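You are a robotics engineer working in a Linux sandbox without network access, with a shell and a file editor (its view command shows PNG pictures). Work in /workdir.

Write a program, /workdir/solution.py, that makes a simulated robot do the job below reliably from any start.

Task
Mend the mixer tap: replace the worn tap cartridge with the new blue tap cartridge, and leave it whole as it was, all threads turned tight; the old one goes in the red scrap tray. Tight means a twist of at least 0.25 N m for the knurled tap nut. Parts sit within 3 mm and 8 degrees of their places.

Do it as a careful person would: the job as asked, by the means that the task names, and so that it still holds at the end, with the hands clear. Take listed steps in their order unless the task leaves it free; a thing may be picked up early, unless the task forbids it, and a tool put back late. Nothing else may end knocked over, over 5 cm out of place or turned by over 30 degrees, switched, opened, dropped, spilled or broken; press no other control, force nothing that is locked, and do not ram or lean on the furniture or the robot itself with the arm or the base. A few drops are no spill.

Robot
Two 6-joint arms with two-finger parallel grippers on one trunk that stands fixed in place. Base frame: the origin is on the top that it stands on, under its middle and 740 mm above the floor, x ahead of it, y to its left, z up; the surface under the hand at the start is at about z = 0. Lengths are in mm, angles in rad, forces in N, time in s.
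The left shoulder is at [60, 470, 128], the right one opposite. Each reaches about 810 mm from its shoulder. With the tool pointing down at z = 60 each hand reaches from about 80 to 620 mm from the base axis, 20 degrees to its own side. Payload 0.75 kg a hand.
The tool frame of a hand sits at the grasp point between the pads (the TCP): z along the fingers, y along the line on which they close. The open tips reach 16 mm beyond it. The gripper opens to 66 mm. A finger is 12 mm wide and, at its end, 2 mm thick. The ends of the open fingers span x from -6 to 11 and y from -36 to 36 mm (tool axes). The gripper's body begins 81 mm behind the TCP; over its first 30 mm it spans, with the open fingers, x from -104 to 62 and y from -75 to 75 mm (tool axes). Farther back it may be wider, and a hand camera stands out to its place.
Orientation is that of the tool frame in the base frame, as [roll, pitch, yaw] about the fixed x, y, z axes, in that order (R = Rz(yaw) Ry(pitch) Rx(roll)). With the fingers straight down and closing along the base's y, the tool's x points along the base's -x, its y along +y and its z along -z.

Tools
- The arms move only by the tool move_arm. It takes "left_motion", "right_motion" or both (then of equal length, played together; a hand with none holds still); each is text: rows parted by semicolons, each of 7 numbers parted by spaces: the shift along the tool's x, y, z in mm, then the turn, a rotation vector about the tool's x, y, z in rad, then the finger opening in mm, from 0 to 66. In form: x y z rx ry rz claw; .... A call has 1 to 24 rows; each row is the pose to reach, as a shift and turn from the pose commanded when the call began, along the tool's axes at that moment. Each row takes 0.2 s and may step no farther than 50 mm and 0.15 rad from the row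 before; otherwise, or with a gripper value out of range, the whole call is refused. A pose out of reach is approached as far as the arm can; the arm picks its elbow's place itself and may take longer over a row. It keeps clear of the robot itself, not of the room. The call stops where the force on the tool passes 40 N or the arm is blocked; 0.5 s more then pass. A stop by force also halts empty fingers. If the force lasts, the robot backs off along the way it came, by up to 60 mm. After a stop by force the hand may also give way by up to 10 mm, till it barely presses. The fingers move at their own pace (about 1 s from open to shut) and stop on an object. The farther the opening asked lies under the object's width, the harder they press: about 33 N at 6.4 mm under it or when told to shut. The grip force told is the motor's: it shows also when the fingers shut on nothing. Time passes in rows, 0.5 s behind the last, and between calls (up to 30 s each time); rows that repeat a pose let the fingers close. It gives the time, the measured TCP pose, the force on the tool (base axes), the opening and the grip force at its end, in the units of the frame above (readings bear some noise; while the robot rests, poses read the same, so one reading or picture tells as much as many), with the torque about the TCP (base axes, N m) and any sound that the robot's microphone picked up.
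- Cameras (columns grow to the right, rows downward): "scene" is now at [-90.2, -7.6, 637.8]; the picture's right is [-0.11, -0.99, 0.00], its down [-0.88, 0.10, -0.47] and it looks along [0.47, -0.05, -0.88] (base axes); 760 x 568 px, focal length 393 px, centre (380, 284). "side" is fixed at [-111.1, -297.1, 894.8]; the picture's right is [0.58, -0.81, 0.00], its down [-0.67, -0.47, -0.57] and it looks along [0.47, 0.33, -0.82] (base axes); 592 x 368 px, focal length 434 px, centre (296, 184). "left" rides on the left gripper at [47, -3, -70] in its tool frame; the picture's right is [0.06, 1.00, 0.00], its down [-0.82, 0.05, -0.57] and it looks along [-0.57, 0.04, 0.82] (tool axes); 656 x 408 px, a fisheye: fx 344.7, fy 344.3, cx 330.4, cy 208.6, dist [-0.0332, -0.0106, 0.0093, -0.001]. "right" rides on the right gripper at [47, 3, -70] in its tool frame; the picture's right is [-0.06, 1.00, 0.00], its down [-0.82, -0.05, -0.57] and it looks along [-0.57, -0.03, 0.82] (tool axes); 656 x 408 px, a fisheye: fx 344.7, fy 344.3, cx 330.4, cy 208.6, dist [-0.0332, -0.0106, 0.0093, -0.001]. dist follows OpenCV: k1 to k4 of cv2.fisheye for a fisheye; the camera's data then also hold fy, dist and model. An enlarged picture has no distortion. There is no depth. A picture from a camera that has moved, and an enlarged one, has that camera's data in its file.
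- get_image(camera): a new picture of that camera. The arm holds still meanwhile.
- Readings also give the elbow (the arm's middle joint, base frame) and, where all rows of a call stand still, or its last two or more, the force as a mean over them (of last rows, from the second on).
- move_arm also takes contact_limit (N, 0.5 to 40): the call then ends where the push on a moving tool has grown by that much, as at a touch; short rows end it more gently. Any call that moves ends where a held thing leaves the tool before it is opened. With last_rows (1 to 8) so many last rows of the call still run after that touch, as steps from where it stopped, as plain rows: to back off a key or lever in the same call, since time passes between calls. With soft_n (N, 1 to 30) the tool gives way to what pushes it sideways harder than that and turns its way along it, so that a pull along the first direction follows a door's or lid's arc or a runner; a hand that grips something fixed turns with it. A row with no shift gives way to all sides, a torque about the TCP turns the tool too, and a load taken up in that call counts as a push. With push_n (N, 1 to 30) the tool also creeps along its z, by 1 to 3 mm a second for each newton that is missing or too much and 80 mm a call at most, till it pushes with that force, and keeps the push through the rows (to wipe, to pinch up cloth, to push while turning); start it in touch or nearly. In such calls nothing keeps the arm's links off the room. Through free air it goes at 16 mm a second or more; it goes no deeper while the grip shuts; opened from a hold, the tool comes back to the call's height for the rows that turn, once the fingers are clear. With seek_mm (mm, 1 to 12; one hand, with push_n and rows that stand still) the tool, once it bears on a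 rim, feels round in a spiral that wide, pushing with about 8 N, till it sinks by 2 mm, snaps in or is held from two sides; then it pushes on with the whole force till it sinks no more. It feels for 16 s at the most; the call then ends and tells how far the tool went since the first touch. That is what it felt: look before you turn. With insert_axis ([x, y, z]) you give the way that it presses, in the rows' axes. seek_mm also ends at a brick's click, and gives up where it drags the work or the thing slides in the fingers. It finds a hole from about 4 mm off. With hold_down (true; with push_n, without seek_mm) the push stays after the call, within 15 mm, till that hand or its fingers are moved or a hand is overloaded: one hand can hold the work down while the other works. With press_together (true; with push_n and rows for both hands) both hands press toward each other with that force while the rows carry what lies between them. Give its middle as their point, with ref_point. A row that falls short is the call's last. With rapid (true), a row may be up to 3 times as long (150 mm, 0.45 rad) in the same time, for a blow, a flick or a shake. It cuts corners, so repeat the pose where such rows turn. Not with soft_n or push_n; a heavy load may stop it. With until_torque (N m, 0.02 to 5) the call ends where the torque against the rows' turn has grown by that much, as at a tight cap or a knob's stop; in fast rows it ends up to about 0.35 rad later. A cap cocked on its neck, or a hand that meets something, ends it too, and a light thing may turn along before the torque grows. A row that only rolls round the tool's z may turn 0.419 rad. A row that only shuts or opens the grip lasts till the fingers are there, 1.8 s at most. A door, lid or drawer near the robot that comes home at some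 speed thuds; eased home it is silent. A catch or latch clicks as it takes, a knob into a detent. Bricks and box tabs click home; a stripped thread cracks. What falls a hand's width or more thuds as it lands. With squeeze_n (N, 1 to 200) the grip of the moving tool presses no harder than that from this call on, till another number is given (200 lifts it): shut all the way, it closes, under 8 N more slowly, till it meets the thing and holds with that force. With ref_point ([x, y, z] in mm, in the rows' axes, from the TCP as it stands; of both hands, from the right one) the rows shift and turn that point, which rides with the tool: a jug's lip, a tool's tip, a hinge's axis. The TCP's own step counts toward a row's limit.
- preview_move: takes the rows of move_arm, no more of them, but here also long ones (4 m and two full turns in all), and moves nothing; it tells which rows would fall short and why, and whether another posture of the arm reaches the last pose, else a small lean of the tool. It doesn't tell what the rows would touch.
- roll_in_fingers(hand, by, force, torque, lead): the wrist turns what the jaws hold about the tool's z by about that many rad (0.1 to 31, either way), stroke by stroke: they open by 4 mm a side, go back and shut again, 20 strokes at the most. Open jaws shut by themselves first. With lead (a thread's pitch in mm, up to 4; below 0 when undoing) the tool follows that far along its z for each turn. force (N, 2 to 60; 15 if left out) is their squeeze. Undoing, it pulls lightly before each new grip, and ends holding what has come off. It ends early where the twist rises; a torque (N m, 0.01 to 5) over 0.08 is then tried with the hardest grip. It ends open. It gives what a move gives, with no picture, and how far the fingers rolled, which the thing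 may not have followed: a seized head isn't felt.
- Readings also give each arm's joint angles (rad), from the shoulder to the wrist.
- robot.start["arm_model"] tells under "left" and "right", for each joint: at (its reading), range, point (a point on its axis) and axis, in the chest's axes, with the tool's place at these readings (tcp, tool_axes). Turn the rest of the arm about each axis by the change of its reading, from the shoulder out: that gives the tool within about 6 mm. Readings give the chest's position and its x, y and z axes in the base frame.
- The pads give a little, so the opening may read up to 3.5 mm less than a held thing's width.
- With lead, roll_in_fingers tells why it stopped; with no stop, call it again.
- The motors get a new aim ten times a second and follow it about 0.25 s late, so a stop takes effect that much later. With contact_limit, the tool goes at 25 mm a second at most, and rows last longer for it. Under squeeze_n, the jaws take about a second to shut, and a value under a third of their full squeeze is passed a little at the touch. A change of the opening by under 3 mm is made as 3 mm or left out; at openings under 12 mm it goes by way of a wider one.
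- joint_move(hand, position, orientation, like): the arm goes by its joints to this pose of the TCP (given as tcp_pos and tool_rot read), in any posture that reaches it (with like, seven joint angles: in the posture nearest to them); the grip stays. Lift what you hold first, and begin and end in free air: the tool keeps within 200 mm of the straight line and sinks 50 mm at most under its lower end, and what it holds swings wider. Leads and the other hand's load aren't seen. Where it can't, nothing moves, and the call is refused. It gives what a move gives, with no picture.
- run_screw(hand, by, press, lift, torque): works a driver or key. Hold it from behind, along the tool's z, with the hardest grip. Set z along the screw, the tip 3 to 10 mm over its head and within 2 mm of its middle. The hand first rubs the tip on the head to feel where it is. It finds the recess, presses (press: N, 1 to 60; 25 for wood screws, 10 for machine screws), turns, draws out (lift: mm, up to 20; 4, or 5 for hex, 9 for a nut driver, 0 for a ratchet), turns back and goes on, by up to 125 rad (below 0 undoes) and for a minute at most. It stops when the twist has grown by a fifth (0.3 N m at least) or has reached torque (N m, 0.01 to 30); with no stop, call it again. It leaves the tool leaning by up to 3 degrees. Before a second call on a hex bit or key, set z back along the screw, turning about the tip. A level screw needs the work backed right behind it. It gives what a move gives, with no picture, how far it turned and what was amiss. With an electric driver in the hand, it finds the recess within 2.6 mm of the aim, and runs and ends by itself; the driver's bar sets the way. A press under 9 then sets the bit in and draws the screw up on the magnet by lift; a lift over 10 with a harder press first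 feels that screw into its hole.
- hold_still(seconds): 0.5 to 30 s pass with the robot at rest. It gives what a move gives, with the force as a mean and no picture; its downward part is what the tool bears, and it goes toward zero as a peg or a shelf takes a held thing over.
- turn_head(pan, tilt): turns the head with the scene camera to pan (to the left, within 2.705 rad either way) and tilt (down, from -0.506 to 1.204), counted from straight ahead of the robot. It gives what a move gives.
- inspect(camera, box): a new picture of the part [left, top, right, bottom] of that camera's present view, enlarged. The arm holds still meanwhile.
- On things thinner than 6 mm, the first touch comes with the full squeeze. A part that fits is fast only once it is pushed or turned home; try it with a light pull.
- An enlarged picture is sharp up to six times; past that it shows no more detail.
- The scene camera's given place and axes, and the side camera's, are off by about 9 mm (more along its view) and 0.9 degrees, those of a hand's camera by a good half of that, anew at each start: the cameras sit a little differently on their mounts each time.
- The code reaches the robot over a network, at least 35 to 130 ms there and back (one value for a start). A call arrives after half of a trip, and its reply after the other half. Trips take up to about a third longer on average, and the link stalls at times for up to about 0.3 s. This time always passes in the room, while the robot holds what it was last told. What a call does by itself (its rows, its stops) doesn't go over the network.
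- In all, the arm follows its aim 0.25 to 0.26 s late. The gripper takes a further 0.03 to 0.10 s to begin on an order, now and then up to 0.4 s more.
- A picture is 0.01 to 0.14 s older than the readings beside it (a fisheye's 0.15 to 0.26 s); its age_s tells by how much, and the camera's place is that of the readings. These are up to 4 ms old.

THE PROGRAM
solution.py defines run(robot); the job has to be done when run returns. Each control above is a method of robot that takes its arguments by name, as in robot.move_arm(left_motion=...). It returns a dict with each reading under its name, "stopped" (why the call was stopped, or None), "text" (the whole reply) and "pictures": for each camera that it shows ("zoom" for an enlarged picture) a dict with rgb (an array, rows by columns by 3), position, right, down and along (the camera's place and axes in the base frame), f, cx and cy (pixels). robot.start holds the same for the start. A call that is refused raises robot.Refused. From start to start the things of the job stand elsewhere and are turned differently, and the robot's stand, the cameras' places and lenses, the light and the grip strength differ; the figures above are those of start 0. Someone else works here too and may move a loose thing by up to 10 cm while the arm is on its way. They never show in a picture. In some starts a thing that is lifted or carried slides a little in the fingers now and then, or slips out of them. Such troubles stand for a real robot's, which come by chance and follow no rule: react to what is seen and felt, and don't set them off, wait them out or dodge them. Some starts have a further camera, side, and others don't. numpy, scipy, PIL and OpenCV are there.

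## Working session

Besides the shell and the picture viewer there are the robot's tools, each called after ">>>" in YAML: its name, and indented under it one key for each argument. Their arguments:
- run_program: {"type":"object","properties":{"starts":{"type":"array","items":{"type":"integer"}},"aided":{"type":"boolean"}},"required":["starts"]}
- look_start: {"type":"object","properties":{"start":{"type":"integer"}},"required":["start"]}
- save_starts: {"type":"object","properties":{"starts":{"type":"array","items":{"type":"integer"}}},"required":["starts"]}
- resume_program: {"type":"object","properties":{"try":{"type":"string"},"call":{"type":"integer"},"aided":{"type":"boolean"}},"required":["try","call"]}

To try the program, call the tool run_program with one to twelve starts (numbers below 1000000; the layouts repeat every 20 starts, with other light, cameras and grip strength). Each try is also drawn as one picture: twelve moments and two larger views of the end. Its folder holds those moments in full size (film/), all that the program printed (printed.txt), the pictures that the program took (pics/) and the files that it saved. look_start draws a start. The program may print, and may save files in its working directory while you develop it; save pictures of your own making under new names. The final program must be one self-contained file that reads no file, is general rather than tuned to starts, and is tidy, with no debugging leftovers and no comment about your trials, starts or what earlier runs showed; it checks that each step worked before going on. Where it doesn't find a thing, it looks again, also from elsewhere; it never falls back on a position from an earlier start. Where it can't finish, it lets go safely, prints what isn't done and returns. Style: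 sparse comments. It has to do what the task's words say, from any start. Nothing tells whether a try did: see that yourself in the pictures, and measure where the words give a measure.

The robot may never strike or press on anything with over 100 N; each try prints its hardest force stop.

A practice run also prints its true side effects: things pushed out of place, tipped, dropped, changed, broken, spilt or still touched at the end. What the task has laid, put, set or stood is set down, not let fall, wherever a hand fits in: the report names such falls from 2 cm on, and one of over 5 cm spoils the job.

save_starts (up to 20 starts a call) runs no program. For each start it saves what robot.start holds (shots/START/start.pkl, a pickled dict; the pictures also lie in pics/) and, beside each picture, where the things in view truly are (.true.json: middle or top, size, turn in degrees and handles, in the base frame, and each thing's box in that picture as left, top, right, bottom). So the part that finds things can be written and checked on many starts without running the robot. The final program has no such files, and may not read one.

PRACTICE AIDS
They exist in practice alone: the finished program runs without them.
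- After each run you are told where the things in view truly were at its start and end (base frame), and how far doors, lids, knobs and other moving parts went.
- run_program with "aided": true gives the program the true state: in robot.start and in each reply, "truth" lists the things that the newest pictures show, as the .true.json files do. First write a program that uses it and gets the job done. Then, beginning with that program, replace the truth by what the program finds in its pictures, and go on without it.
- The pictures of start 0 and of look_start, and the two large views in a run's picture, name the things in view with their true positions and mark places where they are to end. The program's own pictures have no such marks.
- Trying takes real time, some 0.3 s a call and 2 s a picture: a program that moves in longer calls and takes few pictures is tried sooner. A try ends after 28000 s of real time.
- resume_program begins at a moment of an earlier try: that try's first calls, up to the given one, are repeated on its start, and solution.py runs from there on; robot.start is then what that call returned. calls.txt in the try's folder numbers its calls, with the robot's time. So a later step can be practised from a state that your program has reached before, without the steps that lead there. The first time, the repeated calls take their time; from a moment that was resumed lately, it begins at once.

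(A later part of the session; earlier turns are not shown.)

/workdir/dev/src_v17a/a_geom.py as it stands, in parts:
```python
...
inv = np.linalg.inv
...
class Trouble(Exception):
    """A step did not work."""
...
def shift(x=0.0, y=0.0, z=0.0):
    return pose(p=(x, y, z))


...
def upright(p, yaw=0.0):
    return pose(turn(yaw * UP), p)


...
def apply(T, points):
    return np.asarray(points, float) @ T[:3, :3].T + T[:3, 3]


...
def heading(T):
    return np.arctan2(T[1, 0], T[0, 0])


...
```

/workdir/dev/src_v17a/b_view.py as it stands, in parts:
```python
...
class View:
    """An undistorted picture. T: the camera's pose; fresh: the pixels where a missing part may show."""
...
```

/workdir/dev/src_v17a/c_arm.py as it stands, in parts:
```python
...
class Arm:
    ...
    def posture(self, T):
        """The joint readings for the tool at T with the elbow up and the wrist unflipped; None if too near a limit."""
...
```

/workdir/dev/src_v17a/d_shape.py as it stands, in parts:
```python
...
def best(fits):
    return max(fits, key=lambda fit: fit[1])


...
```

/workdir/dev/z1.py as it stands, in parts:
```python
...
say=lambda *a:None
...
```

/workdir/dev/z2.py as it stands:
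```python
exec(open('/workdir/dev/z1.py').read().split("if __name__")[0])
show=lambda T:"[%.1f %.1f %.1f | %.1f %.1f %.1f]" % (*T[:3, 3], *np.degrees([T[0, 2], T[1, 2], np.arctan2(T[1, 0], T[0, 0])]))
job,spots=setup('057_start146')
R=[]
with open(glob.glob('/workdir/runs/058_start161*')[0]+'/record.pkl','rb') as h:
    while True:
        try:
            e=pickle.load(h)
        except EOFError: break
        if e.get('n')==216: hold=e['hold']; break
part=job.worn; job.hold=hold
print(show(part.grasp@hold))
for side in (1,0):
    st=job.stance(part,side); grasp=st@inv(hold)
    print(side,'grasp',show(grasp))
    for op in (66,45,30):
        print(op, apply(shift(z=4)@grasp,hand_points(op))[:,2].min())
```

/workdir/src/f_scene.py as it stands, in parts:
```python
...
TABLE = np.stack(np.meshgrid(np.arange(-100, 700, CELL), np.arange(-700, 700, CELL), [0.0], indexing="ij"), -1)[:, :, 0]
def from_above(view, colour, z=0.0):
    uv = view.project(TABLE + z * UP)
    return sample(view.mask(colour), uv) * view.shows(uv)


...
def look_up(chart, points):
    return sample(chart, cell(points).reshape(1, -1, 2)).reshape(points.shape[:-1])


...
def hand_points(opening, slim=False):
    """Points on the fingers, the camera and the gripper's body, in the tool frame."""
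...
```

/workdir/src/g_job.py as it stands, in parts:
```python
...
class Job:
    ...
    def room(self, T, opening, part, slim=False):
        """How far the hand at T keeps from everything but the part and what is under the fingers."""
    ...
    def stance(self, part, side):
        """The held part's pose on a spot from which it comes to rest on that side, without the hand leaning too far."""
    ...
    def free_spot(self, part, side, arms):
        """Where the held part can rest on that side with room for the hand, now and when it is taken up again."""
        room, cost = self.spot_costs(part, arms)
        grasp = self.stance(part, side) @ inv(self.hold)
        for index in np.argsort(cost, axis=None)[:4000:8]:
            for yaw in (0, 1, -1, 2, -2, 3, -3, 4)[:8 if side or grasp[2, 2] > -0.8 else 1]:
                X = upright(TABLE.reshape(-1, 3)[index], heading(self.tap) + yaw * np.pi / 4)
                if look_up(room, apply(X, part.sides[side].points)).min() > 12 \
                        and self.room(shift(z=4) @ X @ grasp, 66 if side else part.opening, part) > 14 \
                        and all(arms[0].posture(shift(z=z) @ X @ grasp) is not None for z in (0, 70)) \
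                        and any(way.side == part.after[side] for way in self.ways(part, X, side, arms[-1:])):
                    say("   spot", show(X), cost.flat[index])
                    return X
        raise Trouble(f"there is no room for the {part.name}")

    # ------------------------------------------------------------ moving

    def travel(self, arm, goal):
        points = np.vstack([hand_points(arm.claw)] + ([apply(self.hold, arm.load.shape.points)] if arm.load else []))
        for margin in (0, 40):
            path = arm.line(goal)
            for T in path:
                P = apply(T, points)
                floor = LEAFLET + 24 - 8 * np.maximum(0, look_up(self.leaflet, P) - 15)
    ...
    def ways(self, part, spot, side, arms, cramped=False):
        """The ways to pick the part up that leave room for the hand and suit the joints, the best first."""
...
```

```bash
cd /workdir && python - <<'EOF'
p='src/g_job.py'; s=open(p).read()
old=s[s.index('        grasp = self.stance(part, side) @ inv(self.hold)\n        for index in'):s.index('    # ------------------------------------------------------------ moving')]
new='''        grasp, tight = self.stance(part, side) @ inv(self.hold), []
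        raised = shift(z=max(4, -apply(grasp, hand_points(66))[:, 2].min()))
        for index in np.argsort(cost, axis=None)[:4000:8]:
            for yaw in (0, 1, -1, 2, -2, 3, -3, 4)[:8 if side or grasp[2, 2] > -0.8 else 1]:
                X = upright(TABLE.reshape(-1, 3)[index], heading(self.tap) + yaw * np.pi / 4)
                margin = min(14, self.room(raised @ X @ grasp, 66 if side else part.opening, part))
                if margin > 2 and look_up(room, apply(X, part.sides[side].points)).min() > 12 \\
                        and all(arms[0].posture(shift(z=z) @ X @ grasp) is not None for z in (0, 70)):
                    if margin == 14 and any(way.side == part.after[side] for way in self.ways(part, X, side, arms[-1:])):
                        say("   spot", show(X), cost.flat[index])
                        return X
                    tight.append((X, margin))
        if not tight:
            raise Trouble(f"there is no room for the {part.name}")
        say("! tight spot", show(best(tight)[0]), best(tight)[1])
        return best(tight)[0]

'''
s=s.replace(old,new); open(p,'w').write(s)
EOF
awk 'length>120 && !/^ *say\(/' src/*.py; cat >> dev/z2.py <<'EOF'
import time
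job.overview=None
job.spot_costs_orig=job.spot_costs
R=rec('058_start161')
v=View(R[216]['reply']['pictures']['scene']); 
e=R[216]; job.tap=e['tap']; job.tray=job.tap@shift(-30,330,0)
job.scene=lambda:v; job.bare=from_above(v,'mat')>0.5
job.stack=[]
for side in (1,0):
    t=time.time(); print(show(job.free_spot(part,side,(job.left,job.left))),time.time()-t)
EOF
python dev/z2.py
```

```text
                    if margin == 14 and any(way.side == part.after[side] for way in self.ways(part, X, side, arms[-1:])):
[26.1 -0.1 67.1 | -57.2 -0.0 101.3]
1 grasp [23.9 -1.4 19.9 | -3.2 15.6 0.9]
66 -1.4973586565687889
45 1.3597821412081679
30 3.4005969967631344
0 grasp [12.2 3.3 31.2 | 38.8 11.0 15.8]
66 19.601314461493335
45 19.601314461493335
30 19.601314461493335
[64.0 136.0 0.0 | 0.0 0.0 44.9] 4.882397413253784
[104.0 180.0 0.0 | 0.0 0.0 89.9] 0.3779308795928955
```

```bash
cd /workdir && python - <<'EOF'
p='src/g_job.py'; s=open(p).read()
old=s[s.index('        for index in np.argsort(cost, axis=None)[:4000:8]:'):s.index('        if not tight:')]
new='''        turns = (0, 1, -1, 2, -2, 3, -3, 4) if side or grasp[2, 2] > -0.8 else (0,)
        for index, eighths in itertools.product(np.argsort(cost, axis=None)[:4000:8], turns):
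            X = upright(TABLE.reshape(-1, 3)[index], heading(self.tap) + eighths * np.pi / 4)
            if look_up(room, apply(X, part.sides[side].points)).min() <= 12:
                continue
            margin = min(14, self.room(raised @ X @ grasp, 66 if side else part.opening, part))
            if margin > 2 and all(arms[0].posture(shift(z=z) @ X @ grasp) is not None for z in (0, 70)):
                if margin == 14 and any(way.side == part.after[side] for way in self.ways(part, X, side, arms[-1:])):
                    say("   spot", show(X), cost.flat[index])
                    return X
                tight.append((X, margin))
'''
s=s.replace(old,new); open(p,'w').write(s)
EOF
awk 'length>120 && !/^ *say\(/' src/*.py; python dev/z2.py | tail -2; DROPS='{"all":0,"cartridge":0.45,"nut":0.25,"dome":0.2,"tip":0.45,"bank":1}' dev/build.sh
```

```text
[64.0 136.0 0.0 | 0.0 0.0 44.9] 4.708030462265015
[104.0 180.0 0.0 | 0.0 0.0 89.9] 0.37614917755126953
```

>>> run_program:
  starts: [161,166,167,168,169,170,171,172]
  aided: true

```text
start 161: the program ran to its end; ended at 1078 s after 357 calls; force stops 0; side effects: none; picture: runs/059_start161/film.png
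truly, at the start (base frame, mm): blue tap cartridge middle [260.0, -246.0, 40.0], turned 42.0 degrees; chrome dome middle [300.0, -100.0, 131.0], turned -90.0 degrees; mixer lever middle [265.0, -100.0, 178.0], turned -90.0 degrees; red scrap tray top [270.0, 230.0, 4.0], turned -90.0 degrees; mixer tap leaflet middle [497.0, 7.0, 133.0], turned -94.0 degrees; red scrap tray middle [270.0, 230.0, 13.0], turned -90.0 degrees
truly, at the end (base frame, mm): blue tap cartridge middle [260.0, -246.0, 40.0], turned 42.0 degrees; chrome dome middle [301.0, -100.0, 131.0], turned -90.0 degrees; mixer lever middle [274.0, -100.0, 142.0], turned -88.0 degrees; worn tap cartridge middle [298.0, -100.0, 140.0], turned -90.0 degrees; red scrap tray top [270.0, 230.0, 4.0], turned -90.0 degrees; red scrap tray middle [270.0, 230.0, 13.0], turned -90.0 degrees
Stopped: the lever was not found. Not done: take off the lever; take off the dome; take off the ring; take off the nut; put the worn cartridge in the tray; fit the blue cartridge; fit the nut; fit the ring; fit the dome; fit the lever
calls 357

start 166: the program ran to its end; ended at 661 s after 533 calls; force stops 0; side effects: none; picture: runs/059_start166/film.png
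truly, at the start (base frame, mm): blue tap cartridge middle [178.0, -224.0, 40.0], turned -26.0 degrees; chrome dome middle [200.0, -100.0, 131.0], turned -90.0 degrees; mixer lever middle [166.0, -100.0, 178.0], turned -90.0 degrees; red scrap tray top [170.0, 230.0, 4.0], turned -90.0 degrees; mixer tap leaflet middle [428.0, -59.0, 133.0], turned -83.0 degrees; red scrap tray middle [170.0, 230.0, 13.0], turned -90.0 degrees
truly, at the end (base frame, mm): blue tap cartridge middle [198.0, -100.0, 140.0], turned -90.0 degrees; chrome dome middle [200.0, -101.0, 131.0], turned -89.0 degrees; mixer lever middle [166.0, -100.0, 178.0], turned -90.0 degrees; worn tap cartridge middle [157.0, 238.0, 44.0], turned 91.0 degrees; red scrap tray top [170.0, 230.0, 4.0], turned -90.0 degrees; red scrap tray middle [170.0, 230.0, 13.0], turned -90.0 degrees; mixer tap leaflet middle [428.0, -59.0, 133.0], turned -83.0 degrees
The tap is mended and the worn cartridge is in the tray.
calls 533

start 167: the program ran to its end; ended at 687 s after 560 calls; force stops 0; side effects: none; picture: runs/059_start167/film.png
truly, at the start (base frame, mm): blue tap cartridge middle [55.0, -275.0, 40.0], turned -77.0 degrees; chrome dome middle [200.0, -100.0, 131.0], turned -90.0 degrees; mixer lever middle [166.0, -100.0, 178.0], turned -90.0 degrees; red scrap tray top [170.0, 230.0, 4.0], turned -90.0 degrees; mixer tap leaflet middle [422.0, 11.0, 133.0], turned -72.0 degrees; red scrap tray middle [170.0, 230.0, 13.0], turned -90.0 degrees
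truly, at the end (base frame, mm): blue tap cartridge middle [198.0, -100.0, 140.0], turned -91.0 degrees; chrome dome middle [200.0, -100.0, 131.0], turned -91.0 degrees; mixer lever middle [166.0, -100.0, 178.0], turned -90.0 degrees; worn tap cartridge middle [155.0, 235.0, 44.0], turned -90.0 degrees; red scrap tray top [170.0, 230.0, 4.0], turned -90.0 degrees; red scrap tray middle [170.0, 230.0, 13.0], turned -90.0 degrees
The tap is mended and the worn cartridge is in the tray.
calls 560

start 168: the program ran to its end; ended at 988 s after 514 calls; force stops 0; side effects: bt worn was dropped, not set down; picture: runs/059_start168/film.png
truly, at the start (base frame, mm): blue tap cartridge middle [232.0, -306.0, 40.0], turned -105.0 degrees; chrome dome middle [250.0, -50.0, 131.0], turned -90.0 degrees; mixer lever middle [216.0, -50.0, 178.0], turned -90.0 degrees; red scrap tray top [220.0, 280.0, 4.0], turned -90.0 degrees; mixer tap leaflet middle [511.0, -173.0, 133.0], turned -95.0 degrees; red scrap tray middle [220.0, 280.0, 13.0], turned -90.0 degrees
truly, at the end (base frame, mm): blue tap cartridge middle [232.0, -306.0, 40.0], turned -105.0 degrees; knurled tap nut middle [99.0, -240.0, 14.0], turned -158.0 degrees; hot limit ring middle [171.0, -229.0, 5.0], turned -90.0 degrees; chrome dome middle [255.0, -220.0, 31.0], turned -89.0 degrees; mixer lever middle [90.0, -166.0, 7.0], turned -90.0 degrees; worn tap cartridge middle [181.0, -52.0, 106.0], turned -88.0 degrees; red scrap tray top [220.0, 280.0, 4.0], turned -90.0 degrees; red scrap tray middle [220.0, 280.0, 13.0], turned -90.0 degrees; mixer tap leaflet middle [511.0, -173.0, 133.0], turned -95.0 degrees
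Stopped: the worn cartridge was not found. Not done: put the worn cartridge in the tray; fit the blue cartridge; fit the nut; fit the ring; fit the dome; fit the lever
calls 514

start 169: the program ran to its end; ended at 1086 s after 696 calls; force stops 0; side effects: none; picture: runs/059_start169/film.png
truly, at the start (base frame, mm): blue tap cartridge middle [240.0, -189.0, 40.0], turned 80.0 degrees; chrome dome middle [250.0, -50.0, 131.0], turned -90.0 degrees; mixer lever middle [215.0, -50.0, 178.0], turned -90.0 degrees; red scrap tray top [220.0, 280.0, 4.0], turned -90.0 degrees; mixer tap leaflet middle [496.0, 47.0, 133.0], turned -109.0 degrees; red scrap tray middle [220.0, 280.0, 13.0], turned -90.0 degrees
truly, at the end (base frame, mm): blue tap cartridge middle [248.0, -50.0, 140.0], turned -90.0 degrees; knurled tap nut middle [250.0, -50.0, 130.0], turned 163.0 degrees; hot limit ring middle [250.0, -50.0, 148.0], turned -91.0 degrees; chrome dome middle [560.0, -664.0, 31.0], turned -61.0 degrees; mixer lever middle [66.0, -134.0, 7.0], turned -89.0 degrees; worn tap cartridge middle [217.0, 285.0, 44.0], turned 179.0 degrees; red scrap tray top [220.0, 280.0, 4.0], turned -90.0 degrees; red scrap tray middle [220.0, 280.0, 13.0], turned -90.0 degrees
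Stopped: the dome was not found. Not done: fit the dome; fit the lever
calls 696

start 170: the program ran to its end; ended at 414 s after 281 calls; force stops 0; side effects: none; picture: runs/059_start170/film.png
truly, at the start (base frame, mm): blue tap cartridge middle [117.0, -248.0, 40.0], turned 154.0 degrees; chrome dome middle [200.0, -100.0, 131.0], turned -90.0 degrees; mixer lever middle [165.0, -100.0, 178.0], turned -90.0 degrees; red scrap tray top [170.0, 230.0, 4.0], turned -90.0 degrees; red scrap tray middle [170.0, 230.0, 13.0], turned -90.0 degrees; mixer tap leaflet middle [422.0, -60.0, 133.0], turned -100.0 degrees
truly, at the end (base frame, mm): blue tap cartridge middle [117.0, -248.0, 40.0], turned 154.0 degrees; knurled tap nut middle [278.0, -199.0, 25.0], turned -167.0 degrees; hot limit ring middle [328.0, -509.0, 5.0], turned -90.0 degrees; chrome dome middle [309.0, -375.0, 31.0], turned -90.0 degrees; mixer lever middle [26.0, -184.0, 7.0], turned -90.0 degrees; worn tap cartridge middle [198.0, -100.0, 140.0], turned -90.0 degrees; red scrap tray top [170.0, 230.0, 4.0], turned -90.0 degrees; red scrap tray middle [170.0, 230.0, 13.0], turned -90.0 degrees; mixer tap leaflet middle [422.0, -60.0, 133.0], turned -100.0 degrees
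Stopped: the nut is out of reach. Not done: take off the nut; put the worn cartridge in the tray; fit the blue cartridge; fit the nut; fit the ring; fit the dome; fit the lever
calls 281

start 171: the program ran to its end; ended at 994 s after 793 calls; force stops 4, the hardest at 47 N; side effects: none; picture: runs/059_start171/film.png
truly, at the start (base frame, mm): blue tap cartridge middle [324.0, -282.0, 40.0], turned 14.0 degrees; chrome dome middle [250.0, -50.0, 131.0], turned -90.0 degrees; mixer lever middle [216.0, -50.0, 178.0], turned -90.0 degrees; red scrap tray top [220.0, 280.0, 4.0], turned -90.0 degrees; mixer tap leaflet middle [529.0, 25.0, 133.0], turned -83.0 degrees; red scrap tray middle [220.0, 280.0, 13.0], turned -90.0 degrees
truly, at the end (base frame, mm): blue tap cartridge middle [248.0, -50.0, 140.0], turned -90.0 degrees; chrome dome middle [250.0, -50.0, 131.0], turned 23.0 degrees; mixer lever middle [216.0, -50.0, 178.0], turned -91.0 degrees; worn tap cartridge middle [211.0, 287.0, 44.0], turned 92.0 degrees; red scrap tray top [220.0, 280.0, 4.0], turned -90.0 degrees; red scrap tray middle [220.0, 280.0, 13.0], turned -90.0 degrees
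The tap is mended and the worn cartridge is in the tray.
calls 793

start 172: the program ran to its end; ended at 650 s after 559 calls; force stops 0; side effects: none; picture: runs/059_start172/film.png
truly, at the start (base frame, mm): blue tap cartridge middle [252.0, -271.0, 40.0], turned 23.0 degrees; chrome dome middle [250.0, -50.0, 131.0], turned -90.0 degrees; mixer lever middle [216.0, -50.0, 178.0], turned -90.0 degrees; red scrap tray top [220.0, 280.0, 4.0], turned -90.0 degrees; mixer tap leaflet middle [521.0, 1.0, 133.0], turned -101.0 degrees; red scrap tray middle [220.0, 280.0, 13.0], turned -90.0 degrees
truly, at the end (base frame, mm): blue tap cartridge middle [248.0, -50.0, 140.0], turned -90.0 degrees; chrome dome middle [250.0, -49.0, 131.0], turned -89.0 degrees; mixer lever middle [216.0, -50.0, 178.0], turned -90.0 degrees; worn tap cartridge middle [207.0, 289.0, 44.0], turned 1.0 degrees; red scrap tray top [220.0, 280.0, 4.0], turned -90.0 degrees; red scrap tray middle [220.0, 280.0, 13.0], turned -90.0 degrees
The tap is mended and the worn cartridge is in the tray.
calls 559
```

```bash
cd /workdir && head -120 runs/059_start161/log.txt | cut -c1-250
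```

```text
  #1 t=1.4 l 4 [ 20.34 -59.98  25.62  -0.    -0.01   0.    66.  ]  p=[282.3, 409.7, 299.5] w=66.0 g=0.1 F=[3.6, -1.1, 3.0] T=[0.0, 0.15, 0.01] 
  #2 pic {'camera': 'left', 'box': [140, 70, 520, 290]}
  #3 t=5.2 r 11 [  14.73 -214.82   17.76   -0.01   -0.01    0.     66.  ]  p=[280.9, -409.6, 299.6] w=66.0 g=0.0 F=[3.3, 2.1, 2.6] T=[-0.04, 0.09, -0.03] 
  #4 pic {'camera': 'right', 'box': [140, 70, 520, 290]}
  #5 t=7.4 r turn_head  {'pan': -0.25, 'tilt': 1.1} p=[280.7, -409.7, 299.5] w=66.0 g=0.1 F=[3.0, 1.2, 2.5] T=[-0.08, 0.04, 0.0] 
  #6 t=8.6 r hold_still  {'seconds': 0.5} p=[280.6, -409.7, 299.4] w=66.0 g=0.1 F=[3.0, 1.7, 2.6] T=[-0.04, 0.03, -0.01] 
  #7 pic {'camera': 'scene'}
  #8 pic {'camera': 'scene', 'box': [273, 166, 470, 313]}
tap candidates [(np.float64(0.46), '[304.0 -103.2 -12.2 | 1.0 0.7 -0.1]'), (np.float64(0.11), '[288.3 -97.5 30.1 | 0.0 0.6 90.0]'), (np.float64(0.26), '[304.0 -103.2 -12.2 | 1.0 0.7 179.9]'), (np.float64(0.15), '[288.3 -97.5 30.1 | 0.0 0.6 -90.0]')]
  #9 t=13.3 r 14 [ -7.7  306.3   16.57   0.01  -0.01  -0.    66.  ]  p=[287.5, -104.7, 283.8] w=66.0 g=0.0 F=[-2.6, -6.8, -4.6] T=[0.21, -0.04, -0.01] 
  #10 pic {'camera': 'right', 'box': [110, 0, 550, 240]}
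   aligned [ 3.03 -4.8   0.  ] -15 0 [307.0 -108.0 0.0 | 0.0 0.0 -0.1]
  #11 t=17.6 r 14 [  20.77 -296.26  -17.4    -0.06    0.09    0.04   66.  ]  p=[268.1, -400.9, 302.3] w=66.0 g=0.1 F=[4.3, 1.4, 1.2] T=[-0.01, -0.21, -0.06] 
  #12 t=18.7 r turn_head  {'pan': -0.25, 'tilt': 1.1} p=[267.9, -400.9, 302.3] w=66.0 g=0.0 F=[3.3, 1.6, 2.2] T=[-0.01, -0.15, -0.06] 
  #13 t=19.8 r hold_still  {'seconds': 0.5} p=[267.8, -400.9, 302.2] w=66.0 g=0.0 F=[3.1, 1.3, 0.7] T=[0.0, -0.14, -0.02] 
  #14 pic {'camera': 'scene'}
  #15 t=21.1 r turn_head  {'pan': -0.25, 'tilt': 1.1} p=[267.6, -401.0, 302.1] w=66.0 g=0.1 F=[3.5, 1.1, 1.7] T=[-0.04, -0.13, -0.02] 
  #16 t=22.2 r hold_still  {'seconds': 0.5} p=[267.7, -401.0, 302.3] w=66.0 g=0.1 F=[1.5, 0.3, 0.9] T=[-0.02, -0.11, -0.06] 
  #17 pic {'camera': 'scene'}
  #18 t=23.9 r turn_head  {'pan': 0.35, 'tilt': 1.1} p=[267.7, -401.4, 302.4] w=66.0 g=0.1 F=[2.1, 0.5, -0.2] T=[0.01, -0.16, -0.06] 
  #19 t=25.0 r hold_still  {'seconds': 0.5} p=[267.6, -401.4, 302.4] w=66.0 g=0.0 F=[0.3, 1.1, -0.1] T=[0.02, -0.16, -0.03] 
  #20 pic {'camera': 'scene'}
  #21 t=27.0 r turn_head  {'pan': -0.8, 'tilt': 1.1} p=[267.5, -401.5, 302.4] w=66.0 g=0.2 F=[1.7, 0.9, 0.2] T=[-0.01, -0.12, -0.01] 
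  #22 t=28.1 r hold_still  {'seconds': 0.5} p=[267.4, -401.5, 302.5] w=66.0 g=0.0 F=[2.0, 0.6, -0.5] T=[0.01, -0.17, -0.03] 
  #23 pic {'camera': 'scene'}
  #24 t=29.8 r turn_head  {'pan': -0.25, 'tilt': 1.1} p=[267.3, -401.5, 302.4] w=66.0 g=0.1 F=[1.8, 0.5, 2.1] T=[-0.02, -0.01, -0.04] 
  #25 t=30.9 r hold_still  {'seconds': 0.5} p=[267.2, -401.5, 302.4] w=66.0 g=0.1 F=[2.4, -0.2, 2.5] T=[0.0, -0.02, -0.03] 
  #26 pic {'camera': 'scene'}
  #27 pic {'camera': 'scene', 'box': [392, 215, 489, 288]}
search blue cartridge [ 260.46 -249.39   20.  ] 0.02 0.81 0.25 [266.2 -252.8 0.0 | 0.0 0.0 133.5] TRUE c=267 -254 40 foot=0 yaw=132 tilt=0
  #28 t=37.2 r turn_head  {'pan': -0.25, 'tilt': 1.1} p=[266.9, -401.6, 301.8] w=66.0 g=0.1 F=[2.0, 1.2, 1.6] T=[-0.03, -0.01, 0.0] 
  #29 t=38.4 r hold_still  {'seconds': 0.5} p=[266.8, -401.7, 301.8] w=66.0 g=0.1 F=[2.0, 0.3, 0.8] T=[-0.02, -0.03, -0.04] 
  #30 pic {'camera': 'scene'}
TAKE OFF lever
  #31 t=42.0 r 14 [-28.46 284.56  94.28   0.07   0.02   0.02  46.  ]  p=[300.3, -112.9, 222.5] w=46.0 g=0.0 F=[-1.2, -1.6, 1.2] T=[-0.1, 0.17, 0.03] 
  #32 pic {'camera': 'right', 'box': [110, 0, 550, 240]}
   sight jump [-0.82 -0.93  0.22]
  #33 t=43.2 r 2 [-2.96  1.67 12.89 -0.   -0.01 -0.   46.  ]  p=[302.1, -109.9, 212.8] w=46.0 g=0.0 F=[0.3, 0.5, 1.7] T=[-0.11, 0.14, -0.01] 
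  #34 t=44.1 r 1 [-1.01 -1.47 10.36  0.   -0.   -0.   46.  ]  p=[303.0, -111.3, 195.3] w=46.0 g=0.0 F=[1.2, 1.2, 0.9] T=[0.03, 0.03, 0.01] 
  #35 pic {'camera': 'right', 'box': [110, 0, 550, 240]}
   sight jump [-0.27 -2.56  0.34]
  #36 t=45.2 r 1 [ 0.49  0.71  5.38 -0.    0.   -0.   46.  ]  p=[303.1, -111.3, 190.7] w=46.0 g=0.0 F=[3.2, 4.6, 1.6] T=[-0.16, 0.07, 0.0] 
  #37 t=46.0 r 1 [ 0.87  0.67  2.77 -0.    0.   -0.   46.  ]  p=[301.8, -110.4, 188.8] w=46.0 g=0.1 F=[2.5, 4.8, 0.6] T=[-0.17, 0.08, 0.04] 
  #38 t=47.4 r 2 [ 0.  0.  0.  0.  0.  0. 20.]  p=[301.6, -111.3, 186.6] w=31.2 g=30.0 F=[4.0, 4.3, 1.7] T=[-0.24, 0.13, 0.05] 
  #39 t=49.9 r 7 [  2.71  -0.46 -27.61   0.    -0.    -0.01  20.  ]  p=[300.6, -111.2, 212.9] w=20.0 g=0.0 F=[1.6, 1.2, 0.2] T=[0.07, -0.01, 0.01] heard: pop | stopped in row 7 (right hand): the held thing left the tool; the commanded pose is now the
! RECOVER lever the lever slipped out of the fingers [0.5 -0.5 209.8 | -0.3 -0.2 -179.9]
  #40 t=51.5 r 2 [ 0.  0.  0.  0.  0.  0. 66.]  p=[300.6, -111.1, 213.0] w=66.0 g=0.0 F=[-1.3, -3.1, -2.4] T=[0.14, -0.04, 0.02] 
  #41 t=52.5 r 2 [-0.03 -0.09  0.1  -0.    0.    0.   66.  ]  p=[300.6, -111.1, 213.0] w=66.0 g=0.1 F=[0.4, 0.1, -0.4] T=[0.08, -0.04, -0.01] 
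  #42 t=54.3 r 6 [  3.79  -0.76 -40.18   0.    -0.    -0.01  66.  ]  p=[300.3, -112.6, 254.6] w=66.0 g=0.1 F=[-4.5, -5.3, -2.8] T=[0.19, -0.11, 0.01] 
  #43 t=55.4 r 2 [-0.01  1.72  0.02  0.   -0.    0.   66.  ]  p=[300.9, -111.6, 255.3] w=66.0 g=0.1 F=[-3.8, -5.7, -3.2] T=[0.14, -0.07, 0.0] 
  #44 pic {'camera': 'right', 'box': [110, 0, 550, 240]}
   sight jump [ 0.41  1.85 -0.86]
   SEATED lever [-0.0 -2.8 2.4 | 0.1 0.1 -1.4] 0.43 TRUE c=-26 0 142 foot=92 yaw=2 tilt=91
  #45 t=62.1 r 14 [  27.82 -290.77  -42.9    -0.06   -0.02   -0.     66.  ]  p=[267.9, -397.6, 301.7] w=66.0 g=0.0 F=[2.9, 1.6, 1.0] T=[0.06, -0.21, -0.05] 
  #46 t=63.2 r turn_head  {'pan': -0.25, 'tilt': 1.1} p=[267.5, -397.9, 301.3] w=66.0 g=0.1 F=[4.0, 1.1, 2.5] T=[0.03, -0.13, -0.01] 
  #47 t=64.4 r hold_still  {'seconds': 0.5} p=[267.4, -398.0, 301.2] w=66.0 g=0.2 F=[4.0, -0.2, 2.6] T=[0.0, -0.09, -0.01] 
  #48 pic {'camera': 'scene'}
  #49 t=66.1 r turn_head  {'pan': 0.35, 'tilt': 1.1} p=[267.3, -398.2, 301.5] w=66.0 g=0.0 F=[2.8, 1.1, 1.9] T=[0.03, -0.14, -0.03] 
  #50 t=67.2 r hold_still  {'seconds': 0.5} p=[267.2, -398.2, 301.5] w=66.0 g=0.0 F=[2.9, 0.3, 1.0] T=[0.01, -0.15, -0.04] 
  #51 pic {'camera': 'scene'}
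  #52 t=69.4 r turn_head  {'pan': -0.8, 'tilt': 1.1} p=[267.0, -398.3, 301.5] w=66.0 g=0.2 F=[2.2, 0.3, 1.3] T=[0.03, -0.12, 0.01] 
  #53 t=70.5 r hold_still  {'seconds': 0.5} p=[266.9, -398.3, 301.5] w=66.0 g=0.0 F=[3.2, 0.7, 0.7] T=[0.03, -0.14, 0.0] 
  #54 pic {'camera': 'scene'}
  #55 t=74.8 r 17 [ 35.63 368.31  62.9    0.09   0.01  -0.01  66.  ]  p=[242.0, -26.0, 263.6] w=66.0 g=0.1 F=[-3.8, -9.3, -5.1] T=[0.18, -0.06, 0.0] 
  #56 pic {'camera': 'right', 'box': [110, 0, 550, 240]}
  #57 t=79.0 r 17 [ -33.58 -375.06  -29.98   -0.09   -0.01    0.     66.  ]  p=[270.7, -400.8, 301.7] w=66.0 g=0.0 F=[3.9, 1.9, 2.0] T=[0.0, -0.21, -0.05] 
search lever [246.11 156.75  20.  ] 0.04 -0.01 -0.01 -0.01 -0.01 -0.01 [227.7 161.6 4.0 | 0.0 0.0 -178.5] TRUE c=281 -108 142 foot=92 yaw=2 tilt=91
search lever [344.56 220.73  20.  ] 0.04 -0.01 -0.01 -0.01 -0.01 -0.01 [354.0 257.2 0.0 | 0.0 0.0 95.3] TRUE c=281 -108 142 foot=92 yaw=2 tilt=91
  #58 t=111.6 r 10 [ 38.42 177.31  51.73   0.06   0.02   0.02  66.  ]  p=[230.2, -222.2, 263.3] w=66.0 g=0.1 F=[-3.1, -4.9, -2.9] T=[-0.05, 0.09, 0.01] 
  #59 pic {'camera': 'right', 'box': [110, 0, 550, 240]}
  #60 t=114.4 r 10 [ -41.43 -176.77  -43.1    -0.06   -0.02   -0.01   66.  ]  p=[270.0, -399.4, 301.2] w=66.0 g=0.1 F=[2.8, 1.0, 0.2] T=[0.01, -0.17, -0.02] 
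  #61 t=117.8 l 14 [  65.19 -317.6    39.65    0.     -0.01    0.     66.  ]  p=[216.8, 92.7, 254.8] w=66.0 g=0.1 F=[-2.1, 5.2, -2.9] T=[-0.18, 0.01, -0.02] 
  #62 pic {'camera': 'left', 'box': [110, 0, 550, 240]}
  #63 t=121.4 l 14 [-63.32 317.85 -40.95   0.01   0.01  -0.    66.  ]  p=[280.6, 408.6, 298.7] w=66.0 g=0.1 F=[2.3, -1.1, -0.8] T=[-0.01, -0.13, 0.05] 
  #64 t=124.2 r 11 [164.95 147.59  60.94   0.1    0.01   0.02  66.  ]  p=[104.3, -245.4, 262.2] w=66.0 g=0.1 F=[-0.5, -2.7, -1.4] T=[-0.19, 0.07, 0.01] 
  #65 pic {'camera': 'right', 'box': [110, 0, 550, 240]}
  #66 t=127.2 r 11 [-166.63 -149.18  -46.25   -0.11    0.     -0.02   66.  ]  p=[266.1, -399.3, 300.8] w=66.0 g=0.1 F=[-3.4, 0.5, -3.7] T=[0.03, -0.11, -0.02] 
search lever [ 236.69 -125.72   20.  ] 0.04 0.20 0.10 0.24 0.15 0.12 [246.8 -171.7 18.0 | 0.0 0.0 90.4] TRUE c=281 -108 142 foot=92 yaw=2 tilt=91
search lever [ 236.69 -125.72   20.  ] 0.15 0.20 0.23 0.21 0.20 0.17 [238.6 -126.0 12.9 | -21.3 -13.8 163.1] TRUE c=281 -108 142 foot=92 yaw=2 tilt=91
  #67 t=154.7 r 7 [-98.45  57.96  33.2    0.02  -0.     0.01  66.  ]  p=[363.4, -343.2, 264.5] w=66.0 g=0.0 F=[-3.8, -1.0, -2.8] T=[-0.01, 0.19, 0.0] 
  #68 pic {'camera': 'right', 'box': [110, 0, 550, 240]}
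  #69 t=156.9 r 7 [ 96.92 -61.01 -33.23  -0.01  -0.01  -0.01  66.  ]  p=[271.1, -398.9, 303.8] w=66.0 g=0.0 F=[3.2, 1.2, 2.3] T=[0.08, -0.15, -0.03] 
  #70 t=158.4 r turn_head  {'pan': -0.25, 'tilt': 1.1} p=[270.6, -399.2, 303.5] w=66.0 g=0.1 F=[3.9, 2.3, 2.7] T=[0.03, -0.11, -0.05] 
  #71 t=159.5 r hold_still  {'seconds': 0.5} p=[270.5, -399.2, 303.4] w=66.0 g=0.0 F=[2.8, 1.5, 1.3] T=[0.03, -0.09, -0.04] 
  #72 pic {'camera': 'scene'}
! RECOVER lever the lever was not found [-22.1 -299.9 300.6 | 0.3 0.2 -179.7]
  #73 t=160.8 r 2 [ 0.   0.   0.   0.   0.   0.  47.2]  p=[270.2, -399.1, 303.4] w=47.1 g=0.0 F=[2.0, 0.6, 0.0] T=[0.01, -0.17, -0.04] 
  #74 t=161.9 r 2 [-0.85  0.25 -0.43 -0.   -0.    0.   47.2 ]  p=[269.9, -399.4, 303.7] w=47.1 g=0.0 F=[2.5, 0.9, 2.3] T=[0.0, 0.11, -0.01] 
  #75 t=162.7 r 1 [ 0.71  0.43 -9.96  0.   -0.   -0.   47.2 ]  p=[268.2, -401.2, 311.7] w=47.1 g=0.1 F=[-0.8, -0.7, -2.5] T=[0.09, -0.16, -0.03] 
  #76 t=166.1 r 14 [-24.06 286.59  66.54   0.06   0.02   0.01  47.2 ]  p=[300.4, -112.8, 262.2] w=47.1 g=0.0 F=[-3.9, -5.1, -4.4] T=[0.19, -0.02, 0.0] 
  #77 pic {'camera': 'right', 'box': [110, 0, 550, 240]}
   sight jump [-0.36 -0.13 -0.02]
   SEATED lever [23.8 23.7 -3.8 | 15.4 -4.0 0.6] 0.39 TRUE c=-26 0 142 foot=92 yaw=2 tilt=91
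  #78 t=176.4 r 14 [  25.38 -289.37  -35.81   -0.07   -0.02   -0.     47.2 ]  p=[269.6, -398.4, 301.0] w=47.1 g=0.1 F=[3.8, 0.6, 0.7] T=[0.02, -0.15, -0.04] 
  #79 t=177.5 r turn_head  {'pan': -0.25, 'tilt': 1.1} p=[269.5, -398.5, 300.9] w=47.1 g=0.0 F=[3.4, 1.1, 0.2] T=[0.04, -0.19, -0.02] 
  #80 t=178.6 r hold_still  {'seconds': 0.5} p=[269.3, -398.5, 300.9] w=47.1 g=0.0 F=[3.3, 1.5, 1.2] T=[0.02, -0.15, 0.0] 
  #81 pic {'camera': 'scene'}
  #82 pic {'camera': 'scene', 'box': [508, 108, 575, 158]}
search lever [ 546.56 -632.22   20.  ] 0.02 0.13 0.09 0.13 0.21 0.18 [589.5 -694.4 0.0 | 0.0 0.0 -32.0] TRUE c=281 -108 142 foot=92 yaw=2 tilt=91
  #83 pic {'camera': 'scene', 'box': [506, 100, 572, 149]}
search lever [ 579.4  -641.51   20.  ] 0.02 0.16 0.12 0.23 0.17 0.19 [616.4 -708.4 0.0 | 0.0 0.0 135.2] TRUE c=281 -108 142 foot=92 yaw=2 tilt=91
  #84 t=205.5 r turn_head  {'pan': 0.35, 'tilt': 1.1} p=[267.8, -399.2, 301.0] w=47.1 g=0.1 F=[0.6, 0.4, -0.1] T=[-0.02, -0.06, -0.01] 
  #85 t=206.6 r hold_still  {'seconds': 0.5} p=[267.7, -399.2, 301.0] w=47.1 g=0.1 F=[1.3, -0.2, 0.0] T=[0.01, -0.01, -0.01] 
  #86 pic {'camera': 'scene'}
  #87 t=208.7 r turn_head  {'pan': -0.8, 'tilt': 1.1} p=[267.8, -399.4, 301.0] w=47.1 g=0.1 F=[1.5, 0.6, 2.1] T=[-0.03, 0.05, -0.01] 
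  #88 t=209.8 r hold_still  {'seconds': 0.5} p=[267.7, -399.4, 301.0] w=47.1 g=0.0 F=[1.5, 0.1, 1.1] T=[-0.04, 0.07, 0.0] 
  #89 pic {'camera': 'scene'}
  #90 t=214.1 r 17 [ 38.21 369.38  61.67   0.09   0.01  -0.01  47.2 ]  p=[239.8, -26.2, 263.2] w=47.1 g=0.1 F=[-4.4, -9.0, -5.9] T=[0.21, -0.06, 0.02] 
  #91 pic {'camera': 'right', 'box': [110, 0, 550, 240]}
  #92 t=218.3 r 17 [ -33.43 -374.79  -30.35   -0.09   -0.      0.01   47.2 ]  p=[268.8, -400.2, 300.0] w=47.1 g=0.0 F=[4.1, 0.6, 2.6] T=[-0.01, -0.19, 0.0] 
search lever [245.78 156.59  20.  ] 0.04 -0.01 -0.01 -0.01 -0.01 -0.01 [228.0 160.5 4.0 | 0.0 0.0 179.9] TRUE c=281 -108 142 foot=92 yaw=2 tilt=91
search lever [344.58 221.01  20.  ] 0.04 -0.01 0.13 -0.01 -0.01 -0.01 [339.5 170.7 0.0 | 0.0 0.0 0.8] TRUE c=281 -108 142 foot=92 yaw=2 tilt=91
  #93 t=248.6 r 10 [ 36.98 176.68  51.23   0.07   0.01   0.01  47.2 ]  p=[232.5, -220.1, 264.2] w=47.1 g=0.1 F=[-2.7, -4.0, -2.3] T=[-0.01, 0.11, 0.04] 
  #94 pic {'camera': 'right', 'box': [110, 0, 550, 240]}
  #95 t=251.3 r 10 [ -39.19 -178.86  -41.96   -0.06   -0.02   -0.01   47.2 ]  p=[270.2, -399.5, 301.5] w=47.1 g=0.1 F=[1.7, 0.8, 0.5] T=[-0.01, -0.18, -0.02] 
  #96 t=254.8 l 14 [  62.61 -316.57   39.64   -0.     -0.01   -0.     66.  ]  p=[217.4, 95.0, 261.4] w=66.0 g=0.0 F=[-2.4, 6.2, -3.8] T=[-0.17, -0.01, -0.03] 
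  #97 pic {'camera': 'left', 'box': [110, 0, 550, 240]}
  #98 t=258.4 l 14 [-63.37 315.04 -37.03   0.     0.01   0.    66.  ]  p=[281.5, 407.0, 295.8] w=66.0 g=0.1 F=[4.2, -1.1, 3.2] T=[0.05, 0.05, 0.02] 
  #99 t=261.2 r 11 [166.22 146.84  60.79   0.1    0.01   0.01  47.2 ]  p=[103.8, -247.5, 262.4] w=47.1 g=0.0 F=[-1.0, -3.2, -2.3] T=[-0.19, 0.05, 0.0] 
  #100 pic {'camera': 'right', 'box': [110, 0, 550, 240]}
```

View /workdir/runs/059_start161/film.png

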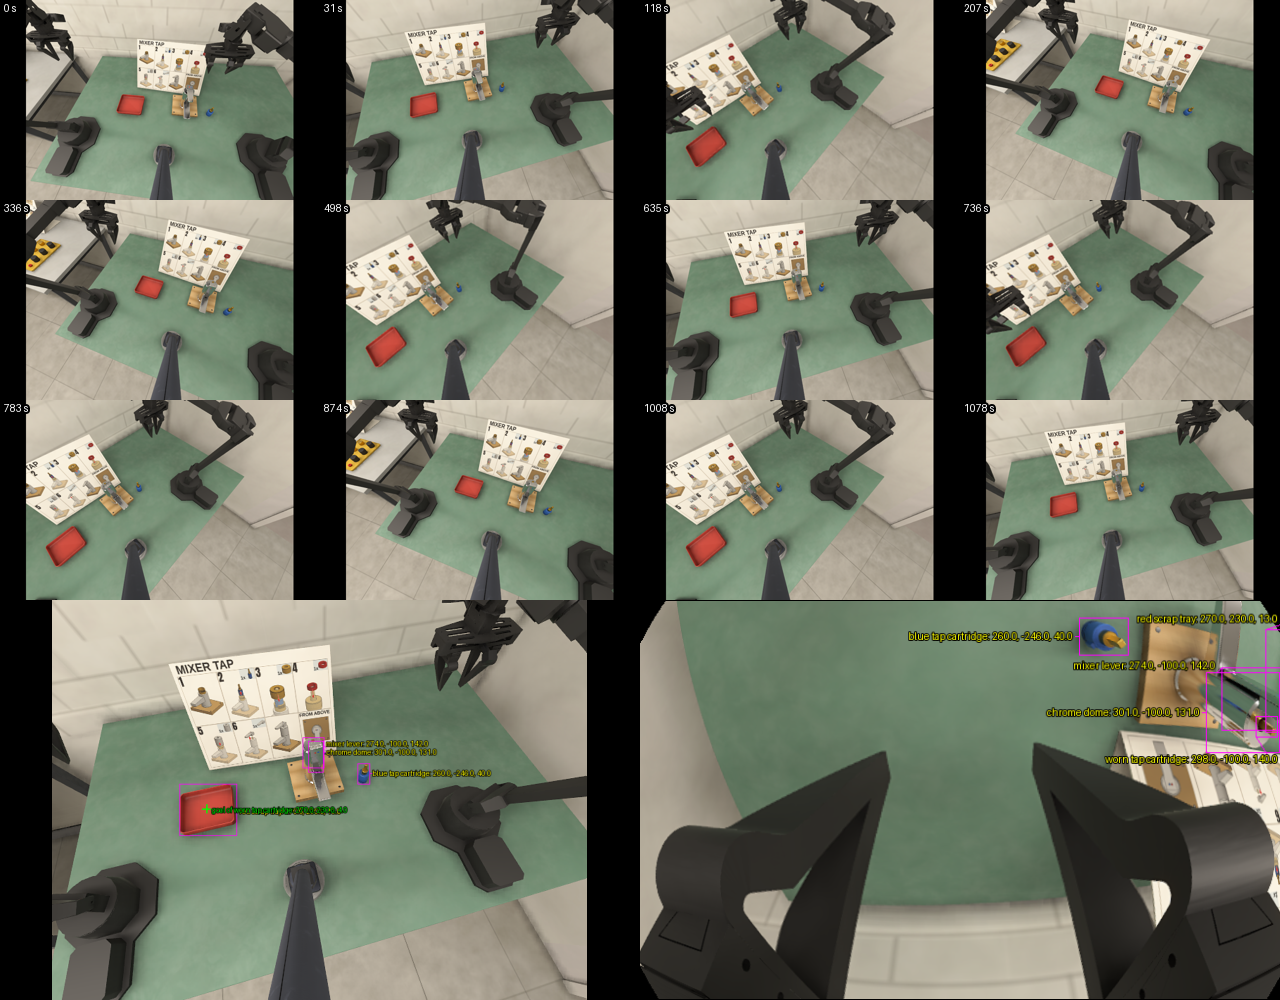

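```bash
cd /workdir && python - <<'EOF'
import glob,re,os
n=0
for d in sorted(glob.glob('runs/0[2-5]*')):
    p=d+'/log.txt'
    if not os.path.exists(p): continue
    L=open(p).read().split('\n'); n+=1
    for i,l in enumerate(L):
        if 'RECOVER' in l and 'slipped' in l and not any('! DROP' in x for x in L[max(0,i-8):i]):
            nxt=next((x for x in L[i:] if 'TRUE' in x),'')
            pr=open(d+'/printed.txt').read() if os.path.exists(d+'/printed.txt') else ''
            print(d[5:],l[10:22],l[l.index('['):], nxt[nxt.find('TRUE'):], 'OK' if 'mended' in pr else 'FAIL')
print(n)
EOF
grep -n -A3 "TAKE OFF lever" runs/058_start161/log.txt | cut -c1-200; sed -n '/TAKE OFF lever/,/TAKE OFF dome/p' runs/058_start161/log.txt | cut -c1-230 | sed -n 8,30p
```

```text
048_start126 nut the nut  [108.4 -281.0 164.1 | -0.9 0.3 -179.7] TRUE c=262 -399 14 foot=0 yaw=-107 tilt=0 OK
048_start131 lever the le [-45.2 -63.0 224.4 | 5.6 -1.3 177.8] TRUE c=153 -105 15 foot=-4 yaw=90 tilt=90 OK
048_start135 worn cartrid [77.3 -321.7 294.0 | -0.3 2.9 179.3] TRUE c=135 114 40 foot=0 yaw=0 tilt=0 OK
049_start127 ring the rin [-16.2 -6.7 226.9 | 0.0 0.6 180.0] TRUE c=0 0 148 foot=144 yaw=-1 tilt=0 OK
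049_start127 nut the nut  [116.6 -156.3 210.0 | 16.4 1.8 179.7] TRUE c=357 -330 14 foot=0 yaw=-87 tilt=180 OK
052_start325 blue cartrid [-128.0 48.0 178.7 | -0.7 -0.4 -52.8]  OK
052_start325 nut the nut  [-171.9 -0.8 122.4 | -0.1 -2.4 179.7]  OK
052_start325 dome the dom [-25.1 -117.5 191.6 | 0.2 -0.2 179.9]  OK
055_start355 blue cartrid [-10.6 -78.4 214.3 | -0.4 -0.5 -93.2]  OK
056_start142 ring the rin [22.4 -179.4 55.0 | 0.7 0.7 149.8] TRUE c=201 -275 5 foot=0 yaw=3 tilt=0 OK
056_start143 ring the rin [-39.8 -245.9 46.8 | 0.5 2.0 -179.8] TRUE c=193 -286 5 foot=0 yaw=1 tilt=0 FAIL
056_start146 ring the rin [1.6 2.3 190.2 | -0.1 -0.2 179.4] TRUE c=0 0 148 foot=144 yaw=7 tilt=0 FAIL
057_start149 worn cartrid [27.4 -369.2 298.6 | 0.2 1.8 179.9] TRUE c=122 80 40 foot=0 yaw=3 tilt=0 OK
057_start149 worn cartrid [27.4 -369.2 298.6 | 0.2 1.8 179.9] TRUE c=114 80 40 foot=0 yaw=7 tilt=0 OK
057_start151 ring the rin [0.6 -1.4 181.4 | -0.5 -1.0 179.9] TRUE c=0 0 148 foot=144 yaw=0 tilt=0 OK
058_start143 blue cartrid [-126.4 -166.7 158.9 | 0.0 0.0 -161.0] TRUE c=29 -210 14 foot=-9 yaw=-45 tilt=90 OK
058_start161 worn cartrid [-155.1 135.5 165.6 | 9.8 -0.1 179.7] TRUE c=92 8 18 foot=0 yaw=-5 tilt=90 FAIL
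059_start161 lever the le [0.5 -0.5 209.8 | -0.3 -0.2 -179.9] TRUE c=-26 0 142 foot=92 yaw=2 tilt=91 FAIL
059_start170 dome the dom [115.8 -297.0 91.5 | 0.0 0.5 179.7] TRUE c=319 -396 31 foot=0 yaw=0 tilt=0 FAIL
059_start172 worn cartrid [36.1 -369.8 294.4 | -0.8 1.0 -179.3] TRUE c=124 78 40 foot=0 yaw=2 tilt=0 OK
103
34:TAKE OFF lever
35-  #31 t=42.2 r 14 [-29.06 284.49  94.63   0.07   0.01   0.01  46.  ]  p=[299.5, -112.7, 222.1] w=46.0 g=0.0 F=[-2.3, -3.2, -1.1] T=[-0.1, 0.1, -0.01] 
36-  #32 pic {'camera': 'right', 'box': [110, 0, 550, 240]}
37-   sight jump [-0.2  -1.21  0.23]
  #36 pic {'camera': 'right', 'box': [110, 0, 550, 240]}
   sight jump [-0.45 -1.68  1.08]
  #37 t=46.1 r 1 [-0.01  0.36  2.75 -0.    0.    0.   46.  ]  p=[302.6, -111.1, 194.7] w=46.0 g=0.0 F=[0.8, 0.2, 2.7] T=[-0.13, 0.12, 0.03] 
  #38 t=46.9 r 1 [ 0.01 -0.04  5.36  0.    0.    0.   46.  ]  p=[302.8, -111.2, 190.1] w=46.0 g=0.0 F=[-0.5, -1.7, 1.9] T=[-0.11, -0.01, -0.02] 
  #39 t=47.7 r 1 [ 0.43  0.    2.8   0.    0.   -0.   46.  ]  p=[302.0, -111.9, 186.9] w=46.0 g=0.1 F=[0.6, 1.2, 2.3] T=[-0.19, 0.07, 0.03] 
  #40 t=49.1 r 2 [ 0.  0.  0.  0.  0.  0. 20.]  p=[301.3, -111.2, 185.5] w=31.2 g=29.9 F=[1.2, 1.1, 4.8] T=[-0.24, 0.0, 0.0] 
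  #41 t=51.2 r 7 [  2.74  -0.25 -28.12   0.    -0.    -0.01  20.  ]  p=[301.4, -111.2, 207.2] w=31.2 g=30.0 F=[-1.8, -3.0, -4.3] T=[0.12, -0.14, -0.03] heard: pop
  #42 t=52.2 r 2 [-0.04 -0.01 -6.48 -0.01 -0.01 -0.   20.  ]  p=[302.1, -111.2, 209.4] w=31.2 g=30.0 F=[-0.9, -1.2, -4.3] T=[0.15, -0.02, -0.01] 
  #43 pic {'camera': 'right', 'box': [110, 0, 550, 240]}
   sight jump [-0.22  0.2  -0.92]
   in hand lever [2.7 0.1 -0.0 | -0.2 -0.0 0.1] 0.63 at [2.7 0.0 189.1 | 0.1 0.2 0.2] TRUE c=-34 0 202 foot=191 yaw=0 tilt=0 [0.63]
  #44 t=53.6 r 1 [ 3.17 -0.32 -4.85 -0.   -0.    0.   20.  ]  p=[300.8, -111.1, 213.7] w=31.2 g=30.0 F=[0.4, -1.3, -4.0] T=[0.16, -0.09, -0.02] 
  #45 pic {'camera': 'scene'}
   spot [176.0 -216.0 0.0 | 0.0 0.0 -0.1] 102.07263479425424
  #46 t=57.4 r 14 [ 108.67 -117.44  186.1     0.02   -0.23    0.07   20.  ]  p=[168.8, -218.8, 50.2] w=31.2 g=29.7 F=[-0.6, 0.3, 2.3] T=[-0.18, 0.08, -0.05] 
  #47 pic {'camera': 'right', 'box': [110, 0, 550, 240]}
   in hand lever [2.0 0.3 0.5 | 0.4 -0.2 0.4] 0.53 at [-130.5 -101.3 34.3 | -11.7 -1.6 -0.3] TRUE c=-170 -102 38 foot=17 yaw=-1 tilt=12 [0.53]
  #48 t=59.0 r 2 [ 4.24 -6.44 10.58  0.03  0.   -0.   20.  ]  p=[166.4, -225.8, 39.3] w=31.2 g=30.6 F=[0.6, 0.5, 3.0] T=[-0.17, 0.07, -0.06] 
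  #49 t=59.8 r 1 [ 0.44  1.05  6.84  0.    0.   -0.   20.  ]  p=[166.4, -225.3, 33.1] w=31.2 g=30.1 F=[-0.2, 0.5, 2.3] T=[-0.13, 0.06, -0.08] 
  #50 t=60.6 r 1 [-0.91  0.43  4.73  0.    0.    0.   20.  ]  p=[167.3, -225.4, 28.1] w=31.2 g=30.4 F=[-0.3, 0.1, 1.0] T=[-0.15, 0.04, -0.04] 
  #51 t=61.5 r 1 [-0.99  0.26  1.64 -0.   -0.    0.   20.  ]  p=[169.3, -225.2, 26.8] w=31.2 g=30.1 F=[-0.1, 0.5, 1.4] T=[-0.15, 0.04, -0.08] 
  #52 t=63.1 r 5 [ 0.  0.  0.  0.  0.  0. 20.] {'push_n': 4, 'insert_axis': array([0.09, 0.03, 1.  ])} p=[169.4, -225.0, 19.7] w=31.2 g=30.2 F=[-0.5, 0.2, 3.8] T=[-0.18, 0.19, -0.07] 
  #53 t=64.7 r 5 [ 0.  0.  0.  0.  0.  0. 20.] {'push_n': 4, 'insert_axis': array([0.09, 0.03, 1.  ])} p=[169.8, -224.5, 19.2] w=31.2 g=29.7 F=[-0.1, 0.0, 3.9] T=[-0.12, 0.34, -0.01] 
```

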